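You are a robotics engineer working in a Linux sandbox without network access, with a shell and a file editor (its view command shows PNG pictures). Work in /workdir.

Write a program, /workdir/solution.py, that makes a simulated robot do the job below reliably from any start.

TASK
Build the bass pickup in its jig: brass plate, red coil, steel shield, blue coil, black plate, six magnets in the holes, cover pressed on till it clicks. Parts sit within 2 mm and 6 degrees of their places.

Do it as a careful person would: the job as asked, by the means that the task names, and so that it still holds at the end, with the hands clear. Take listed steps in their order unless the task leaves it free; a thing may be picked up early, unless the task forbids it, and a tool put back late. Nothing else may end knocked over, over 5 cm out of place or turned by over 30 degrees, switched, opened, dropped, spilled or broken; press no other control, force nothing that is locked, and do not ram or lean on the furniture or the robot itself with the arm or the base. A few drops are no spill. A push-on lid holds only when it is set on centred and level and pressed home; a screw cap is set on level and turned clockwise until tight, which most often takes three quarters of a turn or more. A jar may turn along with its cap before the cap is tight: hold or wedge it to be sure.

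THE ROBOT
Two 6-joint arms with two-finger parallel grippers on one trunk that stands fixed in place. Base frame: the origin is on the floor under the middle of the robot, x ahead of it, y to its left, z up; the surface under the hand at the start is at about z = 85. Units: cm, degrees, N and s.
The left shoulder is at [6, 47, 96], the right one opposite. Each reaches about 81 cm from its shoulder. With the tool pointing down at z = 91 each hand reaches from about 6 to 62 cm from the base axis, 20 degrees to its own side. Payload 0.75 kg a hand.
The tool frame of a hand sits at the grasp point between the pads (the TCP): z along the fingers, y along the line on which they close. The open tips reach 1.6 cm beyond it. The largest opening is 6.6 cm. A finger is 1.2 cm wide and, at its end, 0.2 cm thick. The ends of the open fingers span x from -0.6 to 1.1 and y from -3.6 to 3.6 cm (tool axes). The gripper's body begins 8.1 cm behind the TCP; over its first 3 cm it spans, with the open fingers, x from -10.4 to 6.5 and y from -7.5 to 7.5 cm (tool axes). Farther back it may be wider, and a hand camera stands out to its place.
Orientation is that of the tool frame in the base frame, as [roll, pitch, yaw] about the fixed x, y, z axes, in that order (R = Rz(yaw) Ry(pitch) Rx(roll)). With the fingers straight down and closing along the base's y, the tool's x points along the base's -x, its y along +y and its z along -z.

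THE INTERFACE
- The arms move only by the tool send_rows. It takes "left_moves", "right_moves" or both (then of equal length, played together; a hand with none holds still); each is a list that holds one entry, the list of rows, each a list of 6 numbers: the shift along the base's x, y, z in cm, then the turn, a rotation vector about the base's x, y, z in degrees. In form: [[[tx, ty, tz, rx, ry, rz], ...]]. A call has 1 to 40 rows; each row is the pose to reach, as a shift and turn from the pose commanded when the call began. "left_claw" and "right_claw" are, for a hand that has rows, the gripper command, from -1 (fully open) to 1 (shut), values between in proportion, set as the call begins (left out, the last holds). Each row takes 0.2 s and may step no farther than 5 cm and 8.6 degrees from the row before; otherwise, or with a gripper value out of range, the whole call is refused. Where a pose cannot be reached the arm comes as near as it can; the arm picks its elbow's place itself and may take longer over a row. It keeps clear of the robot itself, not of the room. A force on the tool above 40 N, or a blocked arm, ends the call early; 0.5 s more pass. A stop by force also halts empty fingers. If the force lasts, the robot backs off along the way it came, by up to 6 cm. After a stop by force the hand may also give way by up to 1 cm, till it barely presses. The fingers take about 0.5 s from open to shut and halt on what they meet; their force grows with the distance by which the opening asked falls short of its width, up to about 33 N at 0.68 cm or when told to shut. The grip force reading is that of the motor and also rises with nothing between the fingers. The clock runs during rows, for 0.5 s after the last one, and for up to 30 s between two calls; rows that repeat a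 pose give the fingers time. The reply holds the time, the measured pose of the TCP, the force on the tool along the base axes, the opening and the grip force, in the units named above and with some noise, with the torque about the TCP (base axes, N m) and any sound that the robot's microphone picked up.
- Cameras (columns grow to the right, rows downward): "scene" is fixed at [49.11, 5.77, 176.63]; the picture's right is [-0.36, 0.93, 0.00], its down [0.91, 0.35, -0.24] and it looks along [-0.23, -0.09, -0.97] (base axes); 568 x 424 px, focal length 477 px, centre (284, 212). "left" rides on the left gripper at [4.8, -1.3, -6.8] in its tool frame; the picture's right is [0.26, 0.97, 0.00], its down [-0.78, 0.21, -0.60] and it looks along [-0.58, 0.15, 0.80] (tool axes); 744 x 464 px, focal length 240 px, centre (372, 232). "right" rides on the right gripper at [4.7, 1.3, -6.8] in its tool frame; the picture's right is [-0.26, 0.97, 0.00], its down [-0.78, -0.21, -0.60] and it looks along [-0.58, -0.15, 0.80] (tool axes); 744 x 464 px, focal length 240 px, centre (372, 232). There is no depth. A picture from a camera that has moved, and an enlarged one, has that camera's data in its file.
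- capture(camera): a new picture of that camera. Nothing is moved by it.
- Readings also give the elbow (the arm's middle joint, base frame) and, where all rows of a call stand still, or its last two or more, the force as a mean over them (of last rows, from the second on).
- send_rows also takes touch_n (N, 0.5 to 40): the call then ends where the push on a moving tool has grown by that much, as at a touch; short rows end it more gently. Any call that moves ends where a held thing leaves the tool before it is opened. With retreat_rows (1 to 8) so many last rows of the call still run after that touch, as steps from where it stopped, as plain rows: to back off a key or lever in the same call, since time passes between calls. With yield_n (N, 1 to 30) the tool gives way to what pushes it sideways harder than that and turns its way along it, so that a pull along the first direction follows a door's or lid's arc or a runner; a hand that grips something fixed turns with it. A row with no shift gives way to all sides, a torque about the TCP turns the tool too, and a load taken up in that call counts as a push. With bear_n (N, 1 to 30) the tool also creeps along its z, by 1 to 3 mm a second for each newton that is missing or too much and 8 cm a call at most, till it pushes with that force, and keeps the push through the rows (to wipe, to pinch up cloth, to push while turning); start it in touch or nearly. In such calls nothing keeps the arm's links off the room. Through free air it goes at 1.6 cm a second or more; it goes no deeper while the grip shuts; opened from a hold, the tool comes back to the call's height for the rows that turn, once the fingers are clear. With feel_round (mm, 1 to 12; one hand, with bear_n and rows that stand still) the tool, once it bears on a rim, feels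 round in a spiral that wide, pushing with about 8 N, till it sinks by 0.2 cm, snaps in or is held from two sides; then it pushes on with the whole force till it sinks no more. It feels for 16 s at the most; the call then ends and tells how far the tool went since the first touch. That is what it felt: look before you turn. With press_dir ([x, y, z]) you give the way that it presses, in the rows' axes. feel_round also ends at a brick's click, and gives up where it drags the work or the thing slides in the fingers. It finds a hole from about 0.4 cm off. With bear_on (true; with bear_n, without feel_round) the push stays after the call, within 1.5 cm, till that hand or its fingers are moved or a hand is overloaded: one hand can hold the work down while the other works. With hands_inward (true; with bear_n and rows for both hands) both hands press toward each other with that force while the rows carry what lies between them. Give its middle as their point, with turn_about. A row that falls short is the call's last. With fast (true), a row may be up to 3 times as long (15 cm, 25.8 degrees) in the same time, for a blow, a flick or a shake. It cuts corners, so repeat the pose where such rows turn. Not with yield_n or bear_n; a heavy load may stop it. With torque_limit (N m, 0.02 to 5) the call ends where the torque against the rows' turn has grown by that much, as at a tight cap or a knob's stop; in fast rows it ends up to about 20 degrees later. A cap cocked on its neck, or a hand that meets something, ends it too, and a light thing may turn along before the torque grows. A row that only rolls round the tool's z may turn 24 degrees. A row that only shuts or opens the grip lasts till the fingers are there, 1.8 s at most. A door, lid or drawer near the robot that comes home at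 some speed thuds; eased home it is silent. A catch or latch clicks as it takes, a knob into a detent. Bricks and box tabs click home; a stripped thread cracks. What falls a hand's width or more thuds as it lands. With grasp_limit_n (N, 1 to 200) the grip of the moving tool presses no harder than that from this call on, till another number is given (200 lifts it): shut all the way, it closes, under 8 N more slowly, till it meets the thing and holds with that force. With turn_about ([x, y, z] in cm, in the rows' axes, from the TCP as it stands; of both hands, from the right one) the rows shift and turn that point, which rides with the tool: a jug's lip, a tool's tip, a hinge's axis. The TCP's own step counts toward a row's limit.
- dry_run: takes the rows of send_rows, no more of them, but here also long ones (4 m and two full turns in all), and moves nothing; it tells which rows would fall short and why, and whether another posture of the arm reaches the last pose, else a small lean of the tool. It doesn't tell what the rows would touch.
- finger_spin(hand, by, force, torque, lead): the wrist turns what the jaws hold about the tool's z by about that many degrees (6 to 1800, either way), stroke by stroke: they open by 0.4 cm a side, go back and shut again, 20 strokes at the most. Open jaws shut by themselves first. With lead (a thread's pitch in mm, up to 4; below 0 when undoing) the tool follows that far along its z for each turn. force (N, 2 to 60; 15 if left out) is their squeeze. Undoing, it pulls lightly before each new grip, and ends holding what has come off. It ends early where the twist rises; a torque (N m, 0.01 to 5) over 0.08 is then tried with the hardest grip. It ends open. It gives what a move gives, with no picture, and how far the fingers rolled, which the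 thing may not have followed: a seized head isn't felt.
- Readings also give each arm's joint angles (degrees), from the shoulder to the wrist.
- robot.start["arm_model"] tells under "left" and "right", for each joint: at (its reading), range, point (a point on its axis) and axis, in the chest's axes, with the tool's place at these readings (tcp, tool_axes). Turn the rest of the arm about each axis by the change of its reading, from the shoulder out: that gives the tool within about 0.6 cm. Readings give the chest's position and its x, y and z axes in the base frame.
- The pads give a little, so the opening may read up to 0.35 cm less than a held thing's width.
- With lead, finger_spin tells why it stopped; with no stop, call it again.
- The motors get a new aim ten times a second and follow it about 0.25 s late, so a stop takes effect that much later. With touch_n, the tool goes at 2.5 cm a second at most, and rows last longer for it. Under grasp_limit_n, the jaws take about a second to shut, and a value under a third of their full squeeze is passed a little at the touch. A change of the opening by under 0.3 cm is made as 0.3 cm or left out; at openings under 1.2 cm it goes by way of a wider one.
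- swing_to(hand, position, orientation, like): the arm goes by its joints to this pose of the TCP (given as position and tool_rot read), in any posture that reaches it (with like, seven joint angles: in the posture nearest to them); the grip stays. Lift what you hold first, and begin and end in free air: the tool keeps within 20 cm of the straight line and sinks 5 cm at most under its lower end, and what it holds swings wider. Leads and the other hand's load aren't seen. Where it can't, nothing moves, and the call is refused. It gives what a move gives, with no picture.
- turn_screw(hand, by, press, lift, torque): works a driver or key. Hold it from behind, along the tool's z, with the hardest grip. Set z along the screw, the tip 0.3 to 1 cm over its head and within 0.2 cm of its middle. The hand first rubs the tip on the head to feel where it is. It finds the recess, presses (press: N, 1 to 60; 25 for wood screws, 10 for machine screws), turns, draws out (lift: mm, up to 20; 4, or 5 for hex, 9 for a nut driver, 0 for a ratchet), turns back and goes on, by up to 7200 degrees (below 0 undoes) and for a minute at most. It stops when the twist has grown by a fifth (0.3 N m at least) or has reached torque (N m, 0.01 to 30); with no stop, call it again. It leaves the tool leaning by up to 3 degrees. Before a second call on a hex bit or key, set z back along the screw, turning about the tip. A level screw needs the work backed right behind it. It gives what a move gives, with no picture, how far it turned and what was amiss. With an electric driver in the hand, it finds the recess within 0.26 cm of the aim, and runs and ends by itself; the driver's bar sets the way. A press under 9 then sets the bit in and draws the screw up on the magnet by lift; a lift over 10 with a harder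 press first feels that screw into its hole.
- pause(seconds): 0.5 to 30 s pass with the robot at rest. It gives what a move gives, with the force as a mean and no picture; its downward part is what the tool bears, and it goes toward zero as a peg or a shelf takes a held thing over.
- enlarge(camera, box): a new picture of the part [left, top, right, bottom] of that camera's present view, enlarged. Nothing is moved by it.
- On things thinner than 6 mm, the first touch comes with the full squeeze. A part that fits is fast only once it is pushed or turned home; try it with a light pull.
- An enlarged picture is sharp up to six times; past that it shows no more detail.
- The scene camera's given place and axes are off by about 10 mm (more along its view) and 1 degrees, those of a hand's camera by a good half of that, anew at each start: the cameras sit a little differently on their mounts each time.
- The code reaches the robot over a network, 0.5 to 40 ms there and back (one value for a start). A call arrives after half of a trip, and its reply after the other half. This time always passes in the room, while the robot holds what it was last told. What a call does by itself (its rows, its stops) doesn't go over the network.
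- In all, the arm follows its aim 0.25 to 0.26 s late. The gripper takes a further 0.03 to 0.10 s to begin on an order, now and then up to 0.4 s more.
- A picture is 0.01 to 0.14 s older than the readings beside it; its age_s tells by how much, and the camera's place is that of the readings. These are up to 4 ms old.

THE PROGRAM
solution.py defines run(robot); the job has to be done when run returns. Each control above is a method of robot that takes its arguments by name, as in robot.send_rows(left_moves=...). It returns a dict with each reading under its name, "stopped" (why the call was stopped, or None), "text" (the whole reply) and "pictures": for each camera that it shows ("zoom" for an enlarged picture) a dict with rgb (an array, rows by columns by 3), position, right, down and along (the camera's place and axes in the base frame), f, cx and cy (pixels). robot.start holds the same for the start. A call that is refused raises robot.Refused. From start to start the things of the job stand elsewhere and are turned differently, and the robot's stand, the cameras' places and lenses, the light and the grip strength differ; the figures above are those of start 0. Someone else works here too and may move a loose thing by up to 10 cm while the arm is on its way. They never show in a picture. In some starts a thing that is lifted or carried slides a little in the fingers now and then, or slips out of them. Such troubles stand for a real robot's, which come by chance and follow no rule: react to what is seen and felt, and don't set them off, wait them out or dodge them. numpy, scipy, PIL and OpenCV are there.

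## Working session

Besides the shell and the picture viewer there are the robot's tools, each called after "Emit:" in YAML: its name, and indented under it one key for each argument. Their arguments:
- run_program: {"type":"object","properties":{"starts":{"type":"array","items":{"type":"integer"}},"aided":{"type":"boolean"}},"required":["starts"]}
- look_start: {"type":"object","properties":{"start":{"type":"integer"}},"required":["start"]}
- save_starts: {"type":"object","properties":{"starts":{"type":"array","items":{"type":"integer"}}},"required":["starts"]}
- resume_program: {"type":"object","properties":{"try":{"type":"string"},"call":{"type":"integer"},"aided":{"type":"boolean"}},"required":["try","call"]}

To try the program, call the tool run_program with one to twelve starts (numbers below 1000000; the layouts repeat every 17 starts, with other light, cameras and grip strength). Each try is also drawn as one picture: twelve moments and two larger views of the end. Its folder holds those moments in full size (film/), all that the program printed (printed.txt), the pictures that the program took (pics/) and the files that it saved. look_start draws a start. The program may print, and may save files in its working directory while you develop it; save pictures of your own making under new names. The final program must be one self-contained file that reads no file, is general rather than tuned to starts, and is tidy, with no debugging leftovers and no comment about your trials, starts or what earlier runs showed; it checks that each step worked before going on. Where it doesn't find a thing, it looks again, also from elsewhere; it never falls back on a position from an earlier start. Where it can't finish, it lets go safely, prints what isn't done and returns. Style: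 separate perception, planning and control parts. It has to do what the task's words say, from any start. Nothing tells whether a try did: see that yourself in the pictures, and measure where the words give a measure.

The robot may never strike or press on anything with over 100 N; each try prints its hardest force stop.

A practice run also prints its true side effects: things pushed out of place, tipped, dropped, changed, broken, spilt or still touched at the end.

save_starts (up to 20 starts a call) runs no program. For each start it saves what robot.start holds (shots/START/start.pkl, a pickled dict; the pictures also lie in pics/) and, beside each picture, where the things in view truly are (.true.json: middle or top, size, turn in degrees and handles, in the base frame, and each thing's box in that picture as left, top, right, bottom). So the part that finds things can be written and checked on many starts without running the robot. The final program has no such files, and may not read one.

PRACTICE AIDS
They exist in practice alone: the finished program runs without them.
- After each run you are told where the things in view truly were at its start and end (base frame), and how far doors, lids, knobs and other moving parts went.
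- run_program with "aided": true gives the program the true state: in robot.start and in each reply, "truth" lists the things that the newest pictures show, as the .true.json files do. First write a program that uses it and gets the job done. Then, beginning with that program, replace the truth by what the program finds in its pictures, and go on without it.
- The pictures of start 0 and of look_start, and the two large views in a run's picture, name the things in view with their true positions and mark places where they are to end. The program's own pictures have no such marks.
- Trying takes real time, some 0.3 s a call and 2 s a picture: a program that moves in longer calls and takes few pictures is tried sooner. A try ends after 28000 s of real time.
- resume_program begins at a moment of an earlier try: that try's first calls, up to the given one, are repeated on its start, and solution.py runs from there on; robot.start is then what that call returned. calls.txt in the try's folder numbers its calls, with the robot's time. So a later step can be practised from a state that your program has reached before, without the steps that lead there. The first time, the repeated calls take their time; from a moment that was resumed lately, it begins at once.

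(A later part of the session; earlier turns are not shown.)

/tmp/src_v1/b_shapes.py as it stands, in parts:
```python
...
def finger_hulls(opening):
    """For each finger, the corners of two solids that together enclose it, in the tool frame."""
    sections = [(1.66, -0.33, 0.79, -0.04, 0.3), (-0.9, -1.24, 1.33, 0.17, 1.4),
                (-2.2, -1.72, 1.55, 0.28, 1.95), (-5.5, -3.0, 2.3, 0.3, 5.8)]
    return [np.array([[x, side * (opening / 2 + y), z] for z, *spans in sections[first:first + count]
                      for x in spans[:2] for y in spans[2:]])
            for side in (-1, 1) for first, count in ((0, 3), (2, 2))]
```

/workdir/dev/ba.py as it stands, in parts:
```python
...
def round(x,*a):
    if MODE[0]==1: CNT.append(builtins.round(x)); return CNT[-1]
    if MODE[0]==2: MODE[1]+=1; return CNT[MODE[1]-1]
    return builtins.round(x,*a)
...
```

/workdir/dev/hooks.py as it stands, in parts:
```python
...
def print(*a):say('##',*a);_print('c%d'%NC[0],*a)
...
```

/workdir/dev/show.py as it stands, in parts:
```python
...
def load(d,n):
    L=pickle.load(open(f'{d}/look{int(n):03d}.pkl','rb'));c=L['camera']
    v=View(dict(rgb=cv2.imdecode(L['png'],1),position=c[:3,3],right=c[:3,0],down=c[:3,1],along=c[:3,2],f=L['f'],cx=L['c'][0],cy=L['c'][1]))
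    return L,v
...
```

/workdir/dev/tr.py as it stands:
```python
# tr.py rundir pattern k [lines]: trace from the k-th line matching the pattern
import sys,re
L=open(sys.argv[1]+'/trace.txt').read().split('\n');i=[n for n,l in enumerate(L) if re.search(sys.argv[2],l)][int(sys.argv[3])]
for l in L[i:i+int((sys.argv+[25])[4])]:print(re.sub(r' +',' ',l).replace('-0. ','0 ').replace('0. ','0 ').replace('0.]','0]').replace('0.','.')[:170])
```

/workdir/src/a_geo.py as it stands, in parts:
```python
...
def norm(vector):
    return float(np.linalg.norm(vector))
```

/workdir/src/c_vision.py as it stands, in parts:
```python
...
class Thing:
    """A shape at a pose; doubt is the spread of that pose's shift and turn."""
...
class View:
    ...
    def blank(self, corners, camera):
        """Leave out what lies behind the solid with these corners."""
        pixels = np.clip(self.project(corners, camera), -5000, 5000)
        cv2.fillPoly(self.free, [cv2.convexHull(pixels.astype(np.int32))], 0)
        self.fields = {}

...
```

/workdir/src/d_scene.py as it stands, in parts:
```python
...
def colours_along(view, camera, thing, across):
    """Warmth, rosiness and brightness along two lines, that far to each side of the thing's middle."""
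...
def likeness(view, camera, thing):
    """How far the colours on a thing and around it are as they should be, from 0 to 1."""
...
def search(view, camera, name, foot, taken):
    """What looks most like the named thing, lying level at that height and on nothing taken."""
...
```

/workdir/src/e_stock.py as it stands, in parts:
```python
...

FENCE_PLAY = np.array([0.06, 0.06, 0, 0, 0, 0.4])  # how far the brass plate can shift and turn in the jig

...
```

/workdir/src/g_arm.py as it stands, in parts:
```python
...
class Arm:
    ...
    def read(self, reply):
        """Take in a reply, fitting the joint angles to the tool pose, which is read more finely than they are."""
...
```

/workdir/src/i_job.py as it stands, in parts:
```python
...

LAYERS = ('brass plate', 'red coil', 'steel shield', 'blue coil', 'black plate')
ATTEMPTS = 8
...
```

```bash
cd /workdir && python dev/tr.py runs/020_start57 'take steel' 0 60; echo; python dev/tr.py runs/020_start60 'not where' 0 3;  grep -n -B12 'not where' runs/020_start60/trace.txt | cut -c1-200
```

```text
== take steel shield right tilt 0 c94 t=130
 L19 c96 r ok=1 d=[0 .05 -.13 .24 .02 0 ] ste:712/95 moved [ .06 .02 0 0 0 -.14]
 settle .25 n=1 [ .06 -.1 -.06 .1 .18 -.42] 
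 L20 c99 r ok=1 d=[-.01 .02 -.02 -.05 -.04 -.01] ste:842/91 moved [-.01 .01 0 0 0 -.04]
 settle .15 n=2 [ .23 -.02 .28 .51 -.3 -.49] 
 sink n=0 [ .23 -.02 .33 .51 -.3 -.49] 
 sink n=1 [ .06 -.01 -.04 .48 -.29 -.31] 
 shut: opening 2.60 force 29.8
== insert c104 t=145
 L21 c106 r ok=1 d=[ .06 -.07 .06 -.25 .1 -.1 ] jig:342/62 bra:223/59 held 812/72 [-.04 -.01 .05 .51 -.39 .14]
 L22 c108 r ok=1 d=[ 0 .05 .05 -.01 -.25 -.02] jig:365/76 bra:119/46 held 807/80 [-.01 0 .01 -.35 .05 -.01]
 settle .25 n=2 [ .07 .05 .05 .06 .03 -.13] 
 settle .15 n=1 [-.06 -.1 -.01 .54 -.35 -.25] 
 L23 c112 r ok=1 d=[-.01 .02 -.01 -.12 .07 .05] jig:526/74 held 810/82 [0 .01 -.01 .14 .04 .01]
 settle .05 n=7 [-.06 -.03 -.11 .81 -.34 -.26] B
 sink n=0 [-.06 -.03 -.86 .81 -.34 -.26] B
 L24 c120 r ok=1 d=[ .01 .02 .01 -.01 -.02 .04] jig:535/71 held 810/83 [0 0 -.01 .05 .03 0 ]
=> enter [.78 .96] 
 L25 c122 r ok=1 d=[ .03 -.02 0 .02 0 .01] jig:541/80 bra:126/43 held 805/85 [ 0 0 0 -.13 .04 -.01]
 settle .25 n=1 [-.13 .04 .1 .02 -.15 -.13] 
 settle .15 n=1 [ .02 -.01 -.16 -.08 -.08 .09] 
 L26 c125 r ok=1 d=[0 .03 .02 0 -.02 .01] jig:536/70 held 810/85 [0 0 0 .03 .04 0 ]
 settle .05 n=7 [-.03 .09 .1 -.34 .1 .26] 
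 sink n=3 [ .01 -.04 .02 -.92 .37 .21] 
 L27 c136 r ok=1 d=[ .01 .01 -.01 -.06 -.05 .04] jig:532/78 held 807/87 [ 0 0 -.01 .1 .06 -.02]
=> enter [ .06 -.11] 
 sink n=2 [ .02 -.01 0 -1.03 .64 .19] 
 L28 c140 r ok=1 d=[ 0 -.06 -.01 .04 -.01 .06] jig:587/85 ste:832/86 moved [-.01 -.02 .05 .23 .04 -.06]
=> inspect False [-.01 -.02 .05 .23 .04 -.06]
 L29 c143 r ok=1 d=[-.02 -.01 .05 -.01 0 -.03] jig:758/85 ste:685/86 moved [-.01 -.02 .08 -.47 -.22 .05]
=> inspect False [-.01 -.02 .08 -.47 -.22 .05]
## Trying again, as the steel shield is not where it was.
== survey c143 t=185
 L30 c147 l ok=1 d=[ .03 -.03 .03 -.24 .24 .19] jig:735/90 ste:177/29 bra:281/59 red:1130/40
 L31 c149 l ok=1 d=[-.07 .09 -.01 -.15 -.14 -.08] jig:639/92 ste:207/32 red:1425/34
 L32 c152 r ok=1 d=[-.03 .06 .01 .23 -.05 .16] jig:481/93 ste:107/39 red:1360/43
 L33 c154 r ok=1 d=[-.01 .01 -.01 .02 .08 .01] jig:482/97 ste:107/36 mag:128/58 mag:118/47 red:615/47
 L34 c156 r ok=1 d=[ .01 .01 .01 .13 -.09 .07] 
 L35 c158 r ok=1 d=[.19 .03 .08 .04 .56 .07] jig:643/94 red:1092/29
 L36 c160 r ok=1 d=[-.06 .01 -.06 .04 .04 -.05] mag:117/56
 L37 c163 l ok=1 d=[-.1 .05 -.06 -.18 .15 .14] jig:186/95
 L38 c165 l ok=1 d=[ .09 -.11 .05 -.09 .14 .08] jig:565/92 bra:215/38 red:905/40
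 L39 c167 l ok=1 d=[-.03 .06 .03 -.03 .04 .12] jig:369/94 ste:152/31 bra:214/58 red:297/41
 unproven ['steel shield'] views 10
 stock jig[32.4 -.4 85. ] mag[ 32.4 -17.9 85. ] cov[45.3 14.3 86.3] blu[45.2 7.7 86.3] bla[45. -5.3 86.3] [np.float64(.35)]
## Trying again, as the steel shield is not to be found.
== survey c167 t=244
 L40 c171 l ok=1 d=[ .03 -.03 .03 -.2 .14 .13] jig:744/90 ste:177/29 red:1140/41
 L41 c173 l ok=1 d=[-.06 .08 -.01 -.11 -.11 -.07] jig:637/90 ste:205/32 red:1405/32
 L42 c176 r ok=1 d=[-.04 .03 -.01 .2 -.03 .12] jig:478/94 red:1380/44
 L43 c178 r ok=1 d=[0 0 .01 0 -.02 -.04] jig:459/98 ste:107/34 mag:121/57 red:475/49
 L44 c180 r ok=1 d=[-.01 0 0 .03 -.08 .07] 
 L45 c182 r ok=1 d=[.21 .02 .06 .1 .66 .09] jig:660/95 red:1085/29
 L46 c184 r ok=1 d=[-.06 .02 -.04 .06 -.01 0 ] mag:112/55
 L47 c187 l ok=1 d=[-.01 .06 -.06 -.25 .15 .05] jig:212/95
 L48 c189 l ok=1 d=[ .06 -.04 .08 -.03 .09 .04] jig:567/92 bra:200/25 red:902/37
 L49 c191 l ok=1 d=[-.06 .02 .01 -.08 .13 .07] jig:379/95 ste:152/34 bra:218/54 red:297/38
 unproven ['steel shield'] views 10
 stock jig[32.4 -.4 85. ] mag[ 32.4 -17.9 85. ] cov[45.3 14.3 86.3] blu[45.2 7.7 86.3] bla[45.1 -5.3 86.3] [np.float64(.34)]
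## Trying again, as the steel shield is not to be found.

## Trying again, as the magnet is not where it was.
== take magnet left tilt 24 c217 t=289
 L47 c219 l ok=1 d=[ 0 -.01 -.02 .01 .04 .01] mag:122/68 moved [ 0 .01 0 0 0 .01]
126-  settle 0.15 n=1 [-0.   -0.1   0.07 -0.02  0.1  -0.34] 
127-  L43 c205 l ok=1 d=[-0.01 -0.04  0.03 -0.02  0.06  0.07] jig:493/92 bla:370/64 held 116/74 [ 0.02  0.01 -0.05 -0.29 -0.16  0.02]
128-  settle 0.05 n=1 [ 0.05 -0.    0.01 -0.07  0.37 -0.46] 
129-  sink n=3 [ 0.05 -0.04 -0.01 -0.1   0.41 -0.54] 
130-  L44 c210 l ok=1 d=[-0.02 -0.02  0.02 -0.02  0.1   0.02] jig:577/93 bla:270/45 held 76/66 [ 0.   -0.    0.02  0.    0.04  0.  ]
131-=> enter [0.01 0.01] 
132-  sink n=1 [ 0.04  0.01  0.06 -0.12  0.28 -0.57] 
133-  L45 c213 l ok=1 d=[-0.04  0.03 -0.    0.06  0.05 -0.04] jig:584/94 mag:101/88 bla:260/49 moved [-0.01 -0.    0.03 -0.03 -0.13 -0.  ]
134-=> inspect True [ 0.   -0.01  0.    0.   -0.   -0.  ]
135-== take magnet left tilt 20 c215 t=286
136-  L46 c217 l ok=1 d=[ 0.03 -0.   -0.   -0.04 -0.14 -0.07] mag:116/48 moved [0. 0. 0. 0. 0. 0.]
137-  closer magnet 116/48 [0. 0. 0. 0. 0. 0.]
138:## Trying again, as the magnet is not where it was.
```

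```bash
cd /workdir && cat > dev/tru.py <<'EOF'
# tru.py rundir name: truth of a thing at each look when it changes
import sys,pickle,glob
last=None
for f in sorted(glob.glob(sys.argv[1]+'/look*.pkl')):
    L=pickle.load(open(f,'rb'))
    r=[(t['centre'],t['yaw']) for t in (L['truth'] or []) if sys.argv[2] in t['name']]
    if r and r!=last:print(L['n'],r);last=r
EOF
python dev/tru.py runs/020_start54 brass; python dev/tr.py runs/020_start54 'L24 ' 0 50
```

```text
1 [([47.4, 5.8, 87.7], 1.0)]
7 [([47.5, 5.9, 87.7], 1.0)]
13 [([38.7, 12.2, 92.3], -90.0)]
14 [([34.5, 8.9, 91.3], -90.0)]
15 [([34.4, 9.3, 88.8], -91.0)]
16 [([34.6, 9.0, 88.0], -90.0)]
17 [([34.6, 9.0, 87.8], -90.0)]
41 [([34.6, 9.1, 88.8], -91.0)]
42 [([34.9, 9.0, 88.8], -93.0)]
43 [([34.9, 9.0, 88.1], -92.0)]
44 [([29.8, 11.9, 89.2], -83.0)]
45 [([33.3, 8.8, 89.5], -79.0)]
46 [([33.7, 8.6, 88.2], -77.0)]
57 [([33.7, 8.6, 88.3], -77.0)]
58 [([33.7, 8.6, 88.2], -77.0)]
68 [([33.7, 8.6, 88.3], -77.0)]
69 [([33.7, 8.6, 88.2], -77.0)]
71 [([33.7, 8.6, 88.3], -77.0)]
72 [([33.7, 8.6, 88.2], -77.0)]
 L24 c109 r ok=1 d=[ .02 -.01 -.03 -.08 -.17 -.03] jig:360/81 bra:568/58 held 1267/74 [0 0 .01 -.02 .09 0 ]
 settle .25 n=0 [-.02 -.16 -.38 .63 -.26 .08] 
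 settle .15 n=1 [-.01 -.04 -.24 .77 -.11 0 ] 
 L25 c111 r ok=1 d=[0 .02 0 0 -.01 -.02] jig:375/81 bra:439/54 held 1265/76 [0 0 0 0 .06 .01]
 settle .05 n=1 [-.02 -.03 -.05 .72 -.01 .03] 
 sink n=2 [.02 .05 .1 .61 .05 .2 ] 
 L26 c115 r ok=1 d=[ 0 .01 .02 -.1 -.02 .03] jig:437/66 held 1265/75 [ 0 0 .01 0 0 .02]
=> enter [-.15 -.01] 
 sink n=5 [ .01 .06 .03 .43 .17 -.06] 
 L27 c122 r ok=1 d=[0 0 .01 .04 .05 .02] jig:655/63 red:1280/82 bra:670/54 moved [-.01 -.07 .04 .06 .4 .09]
=> inspect True [ 0 .03 0 0 0 .09]
== take steel shield right tilt 24 c124 t=178
 L28 c126 r ok=1 d=[-.03 -.03 -.14 .33 -.11 -.09] ste:587/96 moved [ 0 .04 0 0 0 .26]
 settle .25 n=1 [-.02 .08 .06 .12 -.29 .5 ] 
 L29 c129 r ok=1 d=[ .02 .06 -.01 -.02 .04 .08] ste:687/86 moved [-.02 0 0 0 0 -.04]
 settle .15 n=1 [ .08 .04 -.08 .1 -.28 .26] 
 sink n=0 [ .08 .04 -.03 .1 -.28 .26] 
 sink n=2 [ .04 -.06 .06 .34 -.59 .24] 
 shut: opening 2.57 force 32.9
== insert c134 t=191
 L30 c136 r ok=1 d=[ .01 -.04 -.01 -.2 -.45 .02] jig:545/86 held 637/77 [-.01 .08 .02 .38 .51 .33]
 L31 c138 r ok=1 d=[ .03 -.01 .04 .01 -.13 .08] jig:367/87 held 635/71 [-.01 .01 .02 -.01 -.04 .14]
 settle .25 n=1 [ .02 .08 -.08 .03 .59 -.24] 
 settle .15 n=1 [ .05 .02 .06 -.44 .84 -.29] 
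 L32 c141 r ok=1 d=[-.01 .02 .05 -.07 .04 0 ] jig:538/74 held 637/84 [-.01 0 0 -.05 -.05 .06]
 settle .05 n=1 [-.02 -.03 -.07 -.79 1. -.66] 
 sink n=3 [-.02 .01 -.04 -1.14 1.1 -.27] 
 L33 c146 r ok=1 d=[-.02 .03 -.01 -.01 .04 -.01] jig:592/80 bra:202/44 held 637/82 [0 0 0 .04 -.06 .06]
=> enter [ .16 -.09] 
 sink n=2 [-.01 .01 -.03 -1.59 1.14 -.24] 
 L34 c150 r ok=1 d=[-.02 -.01 -.01 .01 -.04 .05] jig:666/60 ste:622/83 bra:643/53 moved [-.01 0 .06 -.06 0 .23]
=> inspect True [ 0 .04 0 0 0 .22]
== take blue coil left tilt 0 c153 t=219
 L35 c155 l ok=1 d=[-.06 .05 .01 -.19 .12 .07] jig:166/97 blu:1302/86 moved [-.01 -.03 0 0 0 -.02]
 settle .25 n=1 [-.03 .08 .09 -.32 -.11 .37] 
 L36 c158 l ok=1 d=[ .01 -.02 0 .06 0 .02] blu:1562/86 moved [0 0 0 0 0 0]
 settle .15 n=1 [ 0 -.01 0 -.4 -.1 .34] 
 sink n=2 [ .09 -.04 .18 -.51 -.31 .35] 
 sink n=2 [-.05 -.01 .01 -.24 -.12 .34] 
 shut: opening 2.59 force 34.1
== insert c165 t=234
 L37 c167 l ok=1 d=[ .01 .05 -.03 .1 -.13 .09] jig:219/70 bra:178/12 held 1562/92 [ .02 .01 -.01 .26 .18 -.08]
 L38 c169 l ok=1 d=[ .03 -.01 .01 .09 .05 -.07] jig:470/90 bra:122/29 held 1537/91 [0 0 0 .06 -.06 -.01]
 settle .25 n=1 [ .07 -.06 -.06 -.08 .03 .29] 
 settle .15 n=1 [-.03 .02 .06 .01 .08 .27] 
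 L39 c172 l ok=1 d=[ .02 -.01 .02 -.01 .04 .04] jig:640/91 bra:130/35 held 1542/86 [ .05 -.01 .16 .06 3.83 .17]
 settle .05 n=4 [ .01 -.02 .06 -4.4 -.34 .17] 
 sink n=3 [-.05 .03 -.02 -3.89 .09 .07] 
 L40 c180 l ok=1 d=[-.01 -.01 -.02 .02 .06 -.04] jig:651/89 bra:138/35 held 1542/89 [ 0 0 0 -.03 .04 0 ]
=> enter [-.42 .42] 
```

```bash
cd /workdir && python dev/tr.py runs/020_start54 'L40 ' 0 48; python dev/tru.py runs/020_start54 blue | head -20; sed -n 1,30p dev/show.py
```

```text
 L40 c180 l ok=1 d=[-.01 -.01 -.02 .02 .06 -.04] jig:651/89 bra:138/35 held 1542/89 [ 0 0 0 -.03 .04 0 ]
=> enter [-.42 .42] 
 L41 c182 l ok=1 d=[ .01 -.01 .03 -.01 -.06 .01] jig:646/87 bra:102/40 held 1542/87 [0 0 .01 .05 .02 0 ]
 settle .25 n=1 [-.17 .06 .36 -.36 -.16 -.02] 
 settle .15 n=1 [-.03 -.03 -.13 -.34 -.15 -.01] 
 L42 c185 l ok=1 d=[ .01 .01 -.01 -.01 .02 .04] jig:624/87 held 1542/85 [ 0 0 0 -.03 .02 0 ]
 settle .05 n=3 [0 0 .01 .21 .16 0 ] 
 sink n=3 [ .04 .11 -.55 1.58 1.14 .13] B
 L43 c192 l ok=1 d=[-.01 -.01 0 .03 .01 -.01] jig:602/88 held 1455/89 [ .1 0 .12 -.26 6.18 0 ]
=> enter [-.07 .92] 
 L44 c195 l ok=1 d=[ .05 .05 -.01 -.05 .15 -.15] jig:322/90 bra:238/3 ste:147/11 held 1422/83 [ .06 0 .04 .11 2.36 -.16]
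 L45 c197 l ok=1 d=[ .01 -.02 -.01 .09 -.1 .09] jig:378/72 held 1415/84 [-.01 0 .01 0 .06 -.02]
 settle .25 n=1 [-.1 .07 -.21 .17 .29 -.11] 
 settle .15 n=1 [-.08 -.03 -.11 .36 .5 -.28] 
 L46 c200 l ok=1 d=[-.03 -.01 .02 .05 .02 -.03] jig:485/73 held 1420/82 [ 0 0 0 .05 -.06 0 ]
 settle .05 n=3 [-.03 .04 -.06 .78 .58 -.17] 
 sink n=3 [-.05 .06 -.35 1.07 .69 -.4 ] B
 L47 c207 l ok=1 d=[0 .01 -.02 -.01 -.04 .04] jig:524/75 bra:100/10 held 1480/87 [-.09 0 -.09 .27 -4.46 .08]
=> enter [ 1.03 -.15] 
 L48 c209 l ok=1 d=[ .02 .01 .01 .01 -.01 .03] jig:503/73 bra:101/15 held 1490/86 [ 0 0 0 -.01 -.13 -.01]
 settle .25 n=1 [ .05 .03 -.09 .51 .11 -.08] 
 settle .15 n=1 [-.03 .03 -.22 .64 .32 -.1 ] 
 L49 c212 l ok=1 d=[ .01 -.04 -.01 -.03 .05 -.03] jig:576/75 held 1490/88 [0 0 0 .03 -.08 .01]
 settle .05 n=7 [-.06 .09 .01 .54 .05 .05] 
 sink n=4 [-.06 .03 -.28 1.45 .8 -.35] B
 L50 c224 l ok=1 d=[-.02 0 .01 .01 -.02 .01] jig:596/80 held 1545/87 [-.07 -.01 -.13 .27 -4.36 .1 ]
=> enter [ 1.04 -.19] 
 L51 c227 l ok=1 d=[-.02 .09 -.03 -.09 -.08 -.08] jig:350/61 bra:220/23 ste:227/5 held 1562/87 [ .01 0 0 -.12 -.08 0 ]
 L52 c229 l ok=1 d=[ .04 -.06 0 .07 .04 .12] jig:452/79 bra:167/31 held 1560/90 [0 0 0 -.1 .01 -.01]
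 settle .25 n=1 [ .08 -.07 -.12 -.55 -.12 -.2 ] 
 settle .15 n=1 [ .01 0 .03 -.48 -.11 -.2 ] 
 L53 c232 l ok=1 d=[ .01 0 .02 .05 .03 -.01] jig:627/79 held 1560/86 [0 0 0 0 -.03 0 ]
 settle .05 n=2 [-.03 -.01 .04 -.4 -.1 -.2 ] 
 sink n=4 [-.07 .01 -.24 .1 .39 -.32] B
 L54 c239 l ok=1 d=[-.03 -.01 .01 0 .04 -.03] jig:631/81 held 1570/85 [-.07 0 -.17 0 -5.62 .08]
=> enter [ 1.03 -.19] 
 L55 c241 l ok=1 d=[ .04 .03 -.01 .06 0 -.01] jig:623/83 bra:130/38 held 1575/88 [0 0 -.01 .11 -.21 -.03]
 settle .25 n=1 [0 .05 -.14 -.01 .03 .25] 
 settle .15 n=1 [.03 .02 .13 .46 .35 .24] 
 L56 c244 l ok=1 d=[-.01 -.01 .01 -.03 -.01 .03] jig:646/82 bra:129/40 held 1575/86 [ 0 0 0 -.03 -.04 0 ]
 settle .05 n=4 [-.03 -.01 .02 .65 .51 .51] 
 sink n=5 [-.11 .08 -.28 1.55 1.25 .35] B
 L57 c254 l ok=1 d=[-.01 .02 0 0 .02 .02] jig:649/81 bra:131/38 ste:162/11 held 1690/87 [-.04 0 -.13 .01 -4.11 .04]
=> enter [ 1.01 -.18] 
## Trying again, as the blue coil does not go into its place.
== put_back c255 t=323
 L58 c257 l ok=1 d=[-.04 0 -.02 -.04 .07 -.05] jig:201/97 held 1580/90 [ .03 0 .18 .02 4.07 0 ]
 settle .05 n=7 [-.02 -.04 -.02 -.03 -.26 -.23] 
1 [([47.4, 12.2, 86.8], 1.0)]
37 [([38.5, 12.0, 92.1], -90.0)]
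38 [([34.6, 9.0, 92.6], -90.0)]
39 [([34.7, 9.0, 90.0], -90.0)]
40 [([34.6, 9.0, 89.1], -90.0)]
41 [([34.5, 9.1, 90.5], -90.0)]
42 [([34.6, 9.1, 90.3], -90.0)]
43 [([34.6, 9.0, 89.6], -90.0)]
44 [([30.5, 12.2, 91.8], -90.0)]
45 [([34.3, 9.3, 92.0], -90.0)]
46 [([34.7, 9.0, 90.3], -90.0)]
47 [([34.7, 8.9, 89.6], -90.0)]
48 [([34.6, 9.0, 90.9], -90.0)]
49 [([34.6, 9.0, 90.4], -90.0)]
50 [([34.6, 9.0, 89.6], -90.0)]
51 [([38.5, 12.0, 92.7], -90.0)]
52 [([34.7, 9.0, 92.8], -90.0)]
53 [([34.6, 9.0, 90.2], -90.0)]
54 [([34.7, 8.9, 89.6], -90.0)]
55 [([34.6, 9.0, 90.8], -90.0)]
# usage: show.py rundir n n n ... [crop=x0,y0,x1,y1] [s=scale] [raw]
exec(open('dev/common.py').read());exec(src('a','b','c','d','e'))
def load(d,n):
    L=pickle.load(open(f'{d}/look{int(n):03d}.pkl','rb'));c=L['camera']
    v=View(dict(rgb=cv2.imdecode(L['png'],1),position=c[:3,3],right=c[:3,0],down=c[:3,1],along=c[:3,2],f=L['f'],cx=L['c'][0],cy=L['c'][1]))
    return L,v
if __name__=='__main__' and len(sys.argv)>2:
    d=sys.argv[1];ims=[];opt=dict(a.split('=') for a in sys.argv[2:] if '=' in a);s=int(opt.get('s',1))
    x0,y0,x1,y1=map(int,opt.get('crop','0,0,744,464').split(','))
    for n in [a for a in sys.argv[2:] if a.isdigit()]:
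        L,v=load(d,n);cam=L['tool']@L['mount']
        for h in finger_hulls(L['opening']):v.blank(h,L['mount'])
        W=[Thing(a,f) for a,f in L['post']]
        if 'raw' in sys.argv: im=cv2.resize(v.rgb,None,fx=s,fy=s,interpolation=cv2.INTER_CUBIC)
        else:
            if L['held']:
                h=Thing(L['held'][0],L['tool']@L['postheld']);ih=draw(v,cam,[h],s=s)
                for c in block_corners(h):v.blank(c,cam)
            im=draw(v,cam,W,s=s)
            if L['held']:m=np.any(ih!=draw(v,cam,[],s=s),axis=2);im[m]=ih[m]
        im=np.ascontiguousarray(im[y0*s:y1*s,x0*s:x1*s]);cv2.putText(im,n,(4,16),0,.6,(255,255,0),2);ims.append(im)
    save(ims,'dev/a.png',int(opt.get('cols',2)))
```

```bash
cd /workdir && python dev/tr.py runs/020_start54 'put_back' 0 16; python dev/tr.py runs/020_start54 'put_back' 1 22; python dev/show.py runs/020_start57 27 28 29 30 s=1 raw
```

```text
== put_back c255 t=323
 L58 c257 l ok=1 d=[-.04 0 -.02 -.04 .07 -.05] jig:201/97 held 1580/90 [ .03 0 .18 .02 4.07 0 ]
 settle .05 n=7 [-.02 -.04 -.02 -.03 -.26 -.23] 
 sink n=4 [-.03 .02 -.01 .43 .35 -.26] 
== survey c272 t=346
 L59 c275 l ok=1 d=[ .01 -.03 .01 -.03 0 .1 ] jig:590/86 mag:125/59 bra:247/39 ste:365/18
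 L60 c277 l ok=1 d=[0 -.04 0 .04 .1 -.02] jig:734/77 bra:365/12 ste:730/12
 L61 c280 r ok=1 d=[.06 .04 .09 .08 .36 .04] jig:510/92 bra:340/20 ste:430/19
 L62 c282 r ok=1 d=[-.04 -.04 -.07 -.03 -.1 .05] jig:497/93 mag:101/58 mag:130/58 bra:227/11 ste:225/9
 unproven [] views 4
 stock jig[32.8 9.6 85. ] mag[ 32.9 -12.9 85. ] cov[45.6 19.4 86.3] blu[45.6 12.8 86.3] bla[45.7 -.2 86.3] [np.float64(.43)]
== take blue coil left tilt 0 c283 t=370
 L63 c285 l ok=1 d=[-.09 .05 -.01 -.06 -.06 -.12] jig:179/97 blu:1315/86 moved [-.02 .01 0 0 0 -.07]
 settle .25 n=1 [-.03 .04 .11 -.15 .05 -.14] 
 L64 c288 l ok=1 d=[ .03 0 -.01 0 .02 0 ] jig:104/97 blu:1570/88 moved [-.01 0 0 0 0 -.01]
 settle .15 n=1 [ .02 -.07 -.01 -.24 -.07 -.16] 
== put_back c391 t=480
 L86 c393 l ok=1 d=[-.01 -.03 -.02 -.1 .18 .03] jig:671/73 bra:225/26 ste:480/9 held 1905/90 [ 0 0 0 -.14 -.09 -.07]
## Trying again, as the left hand cannot get there.
== put_back c393 t=484
 L87 c395 l ok=1 d=[ .02 -.01 0 -.04 -.05 .05] jig:699/77 bra:428/18 ste:427/11 held 1905/89 [ 0 0 0 -.05 -.06 -.02]
## Trying again, as the left hand cannot get there.
== put_back c395 t=488
 L88 c397 l ok=1 d=[-.04 .03 .02 -.01 .03 -.03] jig:683/80 bra:525/25 ste:375/11 held 1907/90 [0 0 0 -.03 -.05 0 ]
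## Trying again, as the left hand cannot get there.
== put_back c397 t=491
 L89 c399 l ok=1 d=[ .03 -.02 .03 0 0 .01] jig:672/77 bra:442/20 ste:415/13 held 1905/91 [0 0 0 -.01 -.03 -.01]
## Trying again, as the left hand cannot get there.
== put_back c399 t=494
 L90 c401 l ok=1 d=[0 0 -.05 -.07 -.03 .04] jig:675/79 bra:499/25 ste:395/12 held 1907/91 [ 0 0 0 -.02 -.04 0 ]
## Trying again, as the left hand cannot get there.
== put_back c401 t=497
 L91 c403 l ok=1 d=[0 .01 .01 .09 .06 -.02] jig:653/81 bra:505/22 ste:325/14 held 1905/87 [ 0 0 0 -.01 -.04 -.01]
## Trying again, as the left hand cannot get there.
## Giving up, as 8 attempts at one step failed. Not done: blue coil, black plate, magnet, magnet, magnet, magnet, magnet, magnet, cover, pressing the cover home.
== put_back c403 t=500
 L92 c405 l ok=1 d=[-.03 -.03 .01 .01 .06 -.01] jig:646/83 bra:526/18 ste:300/13 held 1905/90 [0 0 0 -.03 0 0 ]
## The hand is not clear yet, as the left hand cannot get there.
```

View /workdir/dev/a.png

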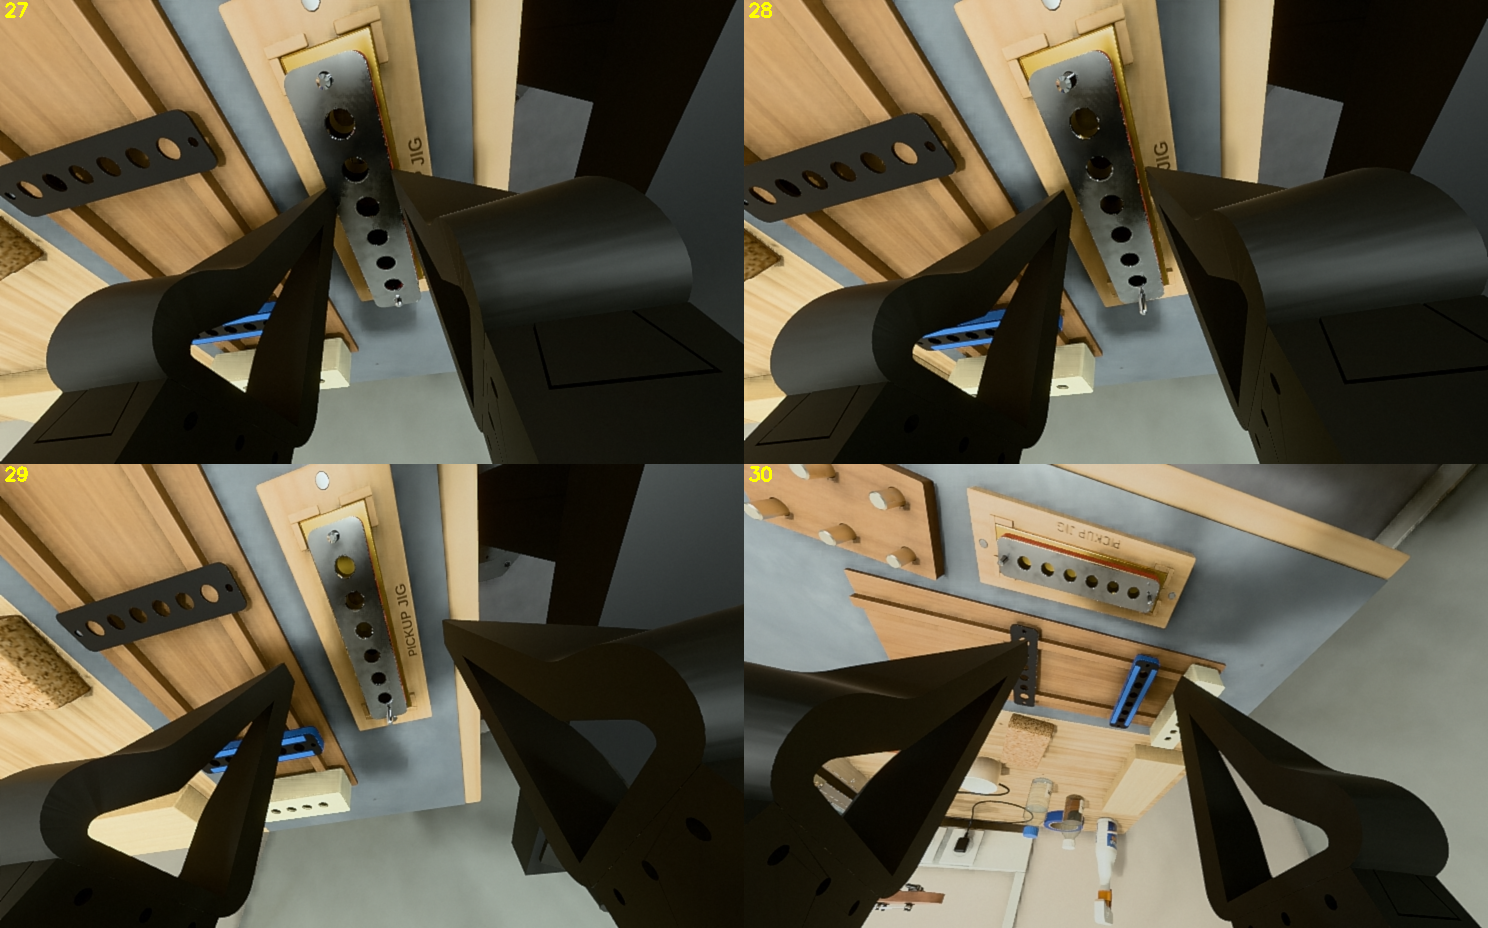

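```bash
cd /workdir && cat > dev/an28.py <<'EOF'
# colours at the inspect looks
import sys;_a=sys.argv;sys.argv=_a[:1]
exec(open('dev/show.py').read());sys.argv=_a
import re
np.set_printoptions(precision=2,suppress=True,linewidth=220)
order=['jig','brass plate','red coil','steel shield','blue coil','black plate','cover']
R={}
for d in sys.argv[1:]:
  tr=open(d+'/trace.txt').read().split('\n')
  for i,l in enumerate(tr):
    if l.startswith('=> inspect'):
        j=i-1
        while not tr[j].startswith('  L'):j-=1
        n=int(re.search(r'L(\d+)',tr[j]).group(1));L,v=load(d,n);cam=L['tool']@L['mount']
        for h in finger_hulls(L['opening']):v.blank(h,L['mount'])
        nm,f=L['post'][L['focus'][0]]
        if nm=='magnet':continue
        t=Thing(nm,f);b=Thing(order[order.index(nm)-1],f,shape=t.shape)
        w,r,li=colours_along(v,cam,t,.97)
        R.setdefault(nm,[]).append((likeness(v,cam,t),likeness(v,cam,b),np.median(w),np.median(r),np.median(li),d[-2:],n))
for k,v in R.items():
    print(k,len(v))
    for x in sorted(v)[:5]:print('  own %.2f below %.2f warm %.2f rosy %.2f light %d %s L%d'%x)
    print('  max below',max(x[1] for x in v))
EOF
python dev/an28.py runs/019_* runs/020_*; python dev/show.py runs/020_start60 46 47 s=2 crop=150,50,600,350; cp dev/a.png dev/b.png;  python dev/show.py runs/020_start60 46 47 s=2 crop=150,50,600,350 raw; python -c "
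import cv2,numpy as np;cv2.imwrite('/workdir/dev/a.png',np.vstack([cv2.imread('/workdir/dev/a.png'),cv2.imread('/workdir/dev/b.png')]))"
```

```text
brass plate 15
  own 0.91 below 0.04 warm 0.21 rosy -0.06 light 209 48 L10
  own 0.91 below 0.29 warm 0.36 rosy -0.08 light 239 54 L17
  own 0.97 below 0.39 warm 0.39 rosy -0.17 light 212 47 L10
  own 1.00 below 0.18 warm 0.52 rosy -0.23 light 169 56 L12
  own 1.00 below 0.19 warm 0.49 rosy -0.22 light 182 57 L11
  max below 0.5625
red coil 15
  own 1.00 below 0.00 warm 0.51 rosy 0.44 light 188 58 L26
  own 1.00 below 0.00 warm 0.65 rosy 0.53 light 151 50 L20
  own 1.00 below 0.00 warm 0.65 rosy 0.57 light 159 49 L41
  own 1.00 below 0.00 warm 0.66 rosy 0.49 light 144 60 L18
  own 1.00 below 0.00 warm 0.66 rosy 0.54 light 148 46 L20
  max below 0.0
steel shield 16
  own 0.09 below 0.00 warm 0.04 rosy -0.10 light 81 57 L28
  own 0.16 below 0.00 warm 0.08 rosy -0.10 light 80 57 L29
  own 0.41 below 0.00 warm 0.03 rosy -0.08 light 78 56 L26
  own 0.53 below 0.00 warm -0.04 rosy -0.08 light 106 53 L87
  own 0.97 below 0.00 warm -0.03 rosy -0.05 light 94 47 L22
  max below 0.0
blue coil 13
  own 1.00 below 0.00 warm -0.56 rosy 0.03 light 154 53 L99
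  own 1.00 below 0.00 warm -0.55 rosy 0.04 light 155 56 L33
  own 1.00 below 0.00 warm -0.53 rosy 0.11 light 161 49 L53
  own 1.00 below 0.00 warm -0.53 rosy 0.07 light 194 47 L28
  own 1.00 below 0.00 warm -0.52 rosy 0.11 light 212 50 L32
  max below 0.0
black plate 14
  own 0.41 below 0.00 warm -0.04 rosy -0.09 light 12 53 L105
  own 0.69 below 0.00 warm -0.06 rosy -0.05 light 11 47 L37
  own 0.69 below 0.03 warm -0.12 rosy 0.01 light 19 50 L65
  own 0.78 below 0.00 warm 0.08 rosy -0.04 light 9 56 L40
  own 0.81 below 0.00 warm -0.11 rosy 0.05 light 54 49 L59
  max below 0.03125
cover 12
  own 0.97 below 0.28 warm 0.20 rosy -0.10 light 254 59 L102
  own 1.00 below 0.12 warm 0.18 rosy -0.12 light 197 56 L84
  own 1.00 below 0.12 warm 0.19 rosy -0.12 light 190 53 L147
  own 1.00 below 0.16 warm 0.13 rosy -0.13 light 220 47 L80
  own 1.00 below 0.31 warm 0.14 rosy -0.09 light 196 58 L93
  max below 0.78125
```

View /workdir/dev/a.png

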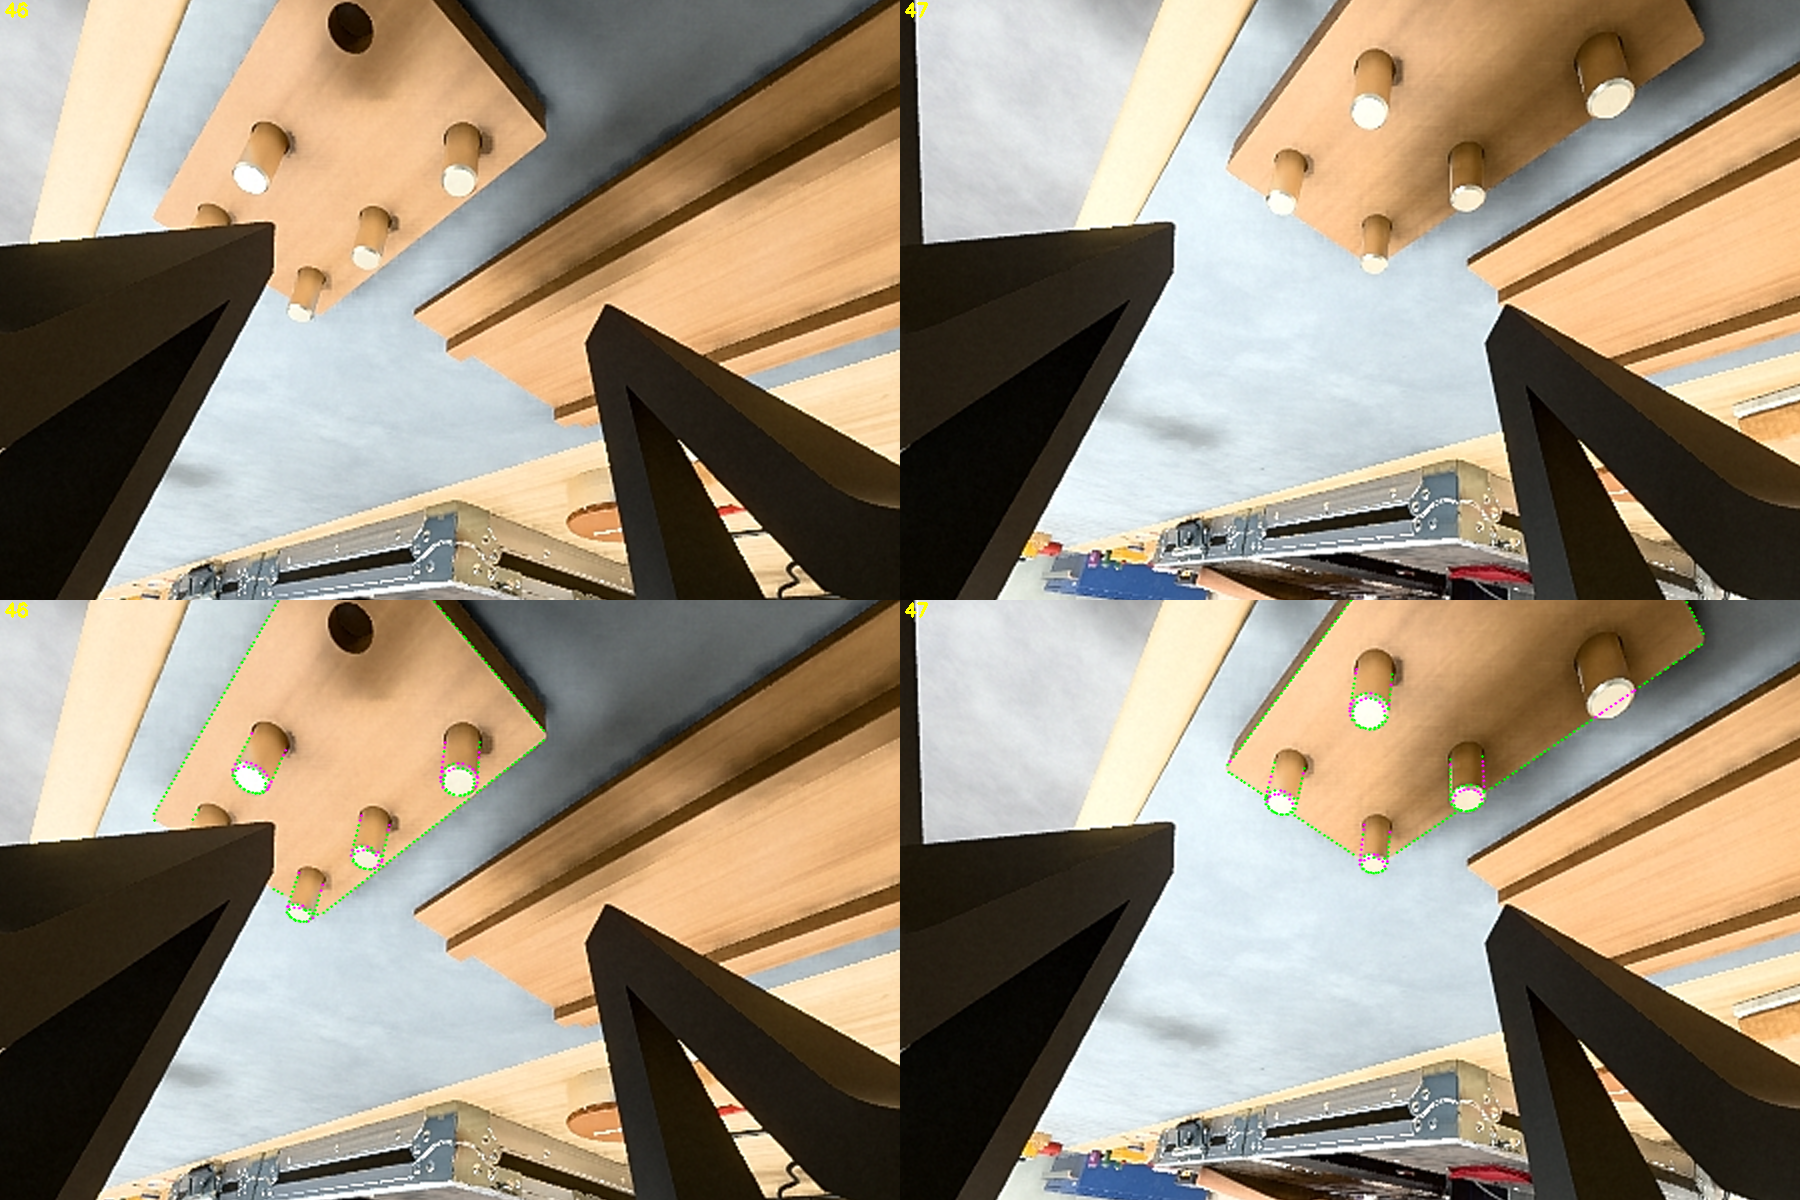

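```bash
cd /workdir && for f in runs/0{17,18,19,20}_*/trace.txt; do grep -n -E "left the tool|slipped" $f | grep '##' | while read l; do n=${l%%:*}; echo $f $(head -$n $f | grep -E '^== (take|insert)' | tail -2 | tr '\n' ' '); done; done; cat > dev/an29.py <<'EOF'
# in-hand slides
import sys,re,glob
import numpy as np
for f in sorted(glob.glob('runs/0*/trace.txt')):
    if int(f[5:8])<int(sys.argv[1]):continue
    out=[];nm='';prev=''
    for l in open(f):
        if l.startswith('== take'):nm=l.split()[2][:3];k=0
        m=re.search(r'L(\d+) .*held (\d+)/(\d+) \[(.*?)\]',l)
        if m:
            v=np.array(m.group(4).split(),float);k+=1
            if (np.linalg.norm(v[:3])>.25 or abs(v[4])>2.5) and not prev.rstrip().endswith('B'):out.append('%s#%d L%s(%.2f %.2f %.0f)'%(nm,k,m.group(1),v[0],v[2],v[4]))
        prev=l
    print(f[5:-10],*out[:9])
EOF
python dev/an29.py 19
```

```text
runs/018_start40/trace.txt == take blue coil left tilt 6 c386 t=485 == insert c396 t=500
runs/019_start53/trace.txt == insert c426 t=584 == take blue coil left tilt 0 c447 t=611
runs/020_start54/trace.txt == take brass plate left tilt 12 c23 t=41
019_start46
019_start47
019_start48 mag#3 L45(0.07 0.06 5)
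019_start49
019_start50
019_start51 cov#1 L80(-0.03 0.21 3)
019_start52 bra#17 L23(-0.04 -0.03 -3)
019_start53 bra#1 L38(-0.01 0.25 4) bla#1 L102(0.07 0.12 4)
020_start46 mag#3 L46(-0.37 -0.35 3) mag#4 L47(0.40 0.33 -3)
020_start54 bra#2 L14(-0.16 0.24 -1) blu#3 L39(0.05 0.16 4) blu#22 L58(0.03 0.18 4)
020_start55
020_start56
020_start57
020_start58
020_start59 ste#4 L24(0.08 0.16 5) bla#1 L42(0.09 0.11 4) mag#15 L81(-0.00 0.15 4)
020_start60
```

```bash
cd /workdir && grep -B2 -A3 "inspect False" runs/0{19,20}_*/trace.txt | grep -v "57/" | cut -c6-190 | sed 's/trace.txt//; s/  */ /g'; cat > dev/an30.py <<'EOF'
import re,glob,collections,numpy as np
R=collections.defaultdict(list)
for f in sorted(glob.glob('runs/0[12][089]*/trace.txt')):
    for l in open(f):
        if l.startswith('== take'):nm=l.split()[2][:3]
        m=re.match(r'=> enter \[(.*)\]',l)
        if m:
            v=np.array(m.group(1).split(),float);R[nm].append(v)
for k,v in R.items():
    v=np.array(v);b=v[v.max(1)>=.25]
    print(k,len(v),'failed',len(b),'one-ended',[list(map(float,x.round(1))) for x in b if np.ptp(x)>.3][:14])
EOF
python dev/an30.py
```

```text
019_start47/- sink n=0 [-0.1 -0.07 -0.18 -0.59 0.02 0.66] B
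019_start47/- L37 c184 r ok=1 d=[ 0.04 0.02 -0.01 0.04 0.01 0.02] jig:568/87 bla:725/76 moved [-0.1 -0.04 0.33 0.45 -0.83 -1.2 ]
019_start47/:=> inspect False [-0.1 -0.04 0.33 0.45 -0.83 -1.2 ]
019_start47/- L38 c187 r ok=1 d=[ 0.01 0.02 -0.01 -0.06 -0.01 -0.1 ] jig:560/96 bla:620/91 moved [-0. 0.03 -0.01 -0.04 0.27 0.41]
019_start47/-=> inspect True [ 0. 0.04 -0. -0. 0. 0.36]
019_start47/-== take magnet right tilt 12 c187 t=251

020_start56/- L76 c366 r ok=1 d=[-0. 0.01 0.02 0.05 0.08 -0.04] jig:130/96 mag:93/66 bla:230/75 moved [ 0.01 -0. 0.03 0.02 0.09 0. ]
020_start56/- closer magnet 102/80 [-0.28 -0.31 0.59 0.42 -0.55 0.01]
020_start56/:=> inspect False [-0.27 -0.31 0.62 0.43 -0.46 0.01]
020_start56/- L77 c369 r ok=1 d=[-0.01 0.05 -0.01 -0.07 0.08 -0.13] jig:360/97 mag:71/66 bla:490/87 moved [ 0.02 0.01 0.05 -0.07 0.14 -0. ]
020_start56/- closer magnet 71/66 [0. 0. 0. 0. 0. 0.]
020_start56/-=> inspect True [ 0.03 0.02 0. -0. 0. -0. ]


020_start59/- L82 c372 r ok=1 d=[ 0.04 0. -0.04 0.27 0.02 0.19] jig:152/85 mag:103/65 bra:127/50 bla:667/66 moved [ 0.01 0. 0.08 0.07 -0.03 0. ]
020_start59/- closer magnet 125/77 [-0.22 -0.38 0.41 1.4 -0.65 0. ]
020_start59/:=> inspect False [-0.22 -0.38 0.49 1.47 -0.68 0. ]
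020_start59/- L83 c375 r ok=1 d=[ 0.07 0.02 -0.06 -0.02 0.01 -0.12] jig:404/92 mag:93/62 bla:587/65 moved [ 0.01 0.03 0.08 -0.16 0.02 -0. ]
020_start59/- closer magnet 93/62 [0. 0. 0. 0. 0. 0.]
020_start59/-=> inspect True [ 0.01 0.04 0. -0. 0. 0. ]

020_start60/- L58 c277 r ok=1 d=[-0.04 0. 0.02 -0.09 0. -0.1 ] jig:120/55 mag:107/64 bra:214/37 bla:897/81 moved [ 0. -0. 0.04 0.03 0.01 0. ]
020_start60/- closer magnet 125/80 [-0.2 -0.29 0.32 0.9 -0.62 -0.01]
020_start60/:=> inspect False [-0.2 -0.29 0.36 0.93 -0.61 -0.01]
020_start60/- L59 c280 r ok=1 d=[-0. 0.01 0. -0. 0.09 0.19] jig:281/95 mag:90/78 bla:547/73 moved [-0. 0.01 0.02 -0.05 -0.02 0. ]
020_start60/-=> inspect True [ 0. 0.02 0. -0. 0. 0. ]
020_start60/-== take magnet right tilt 22 c280 t=365
bra 74 failed 51 one-ended [[0.6, 0.3], [0.9, 0.3], [1.0, 0.3], [0.6, 0.3], [0.9, 0.3], [0.8, 0.4], [0.6, 0.2], [0.7, 0.2], [0.7, 0.3], [0.6, -0.1], [0.5, -0.1], [0.4, -0.0], [0.5, 0.0], [0.5, 0.0]]
red 38 failed 14 one-ended [[0.3, -0.3]]
ste 38 failed 16 one-ended [[0.5, -0.5], [0.4, -0.2], [0.4, -0.3], [0.5, -0.3], [-0.7, 0.4]]
blu 71 failed 51 one-ended [[0.7, 0.3], [0.7, 0.4], [0.7, 0.4], [0.8, 0.5], [0.7, 0.3], [-0.3, 0.4], [0.8, 0.3], [0.8, -0.7], [0.7, 0.3], [0.7, 0.2], [0.7, 0.1], [0.7, 0.2], [0.7, 0.0], [0.6, 0.1]]
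bla 33 failed 14 one-ended [[0.4, 0.1], [0.7, 0.2]]
mag 128 failed 15 one-ended []
cov 18 failed 1 one-ended []
```

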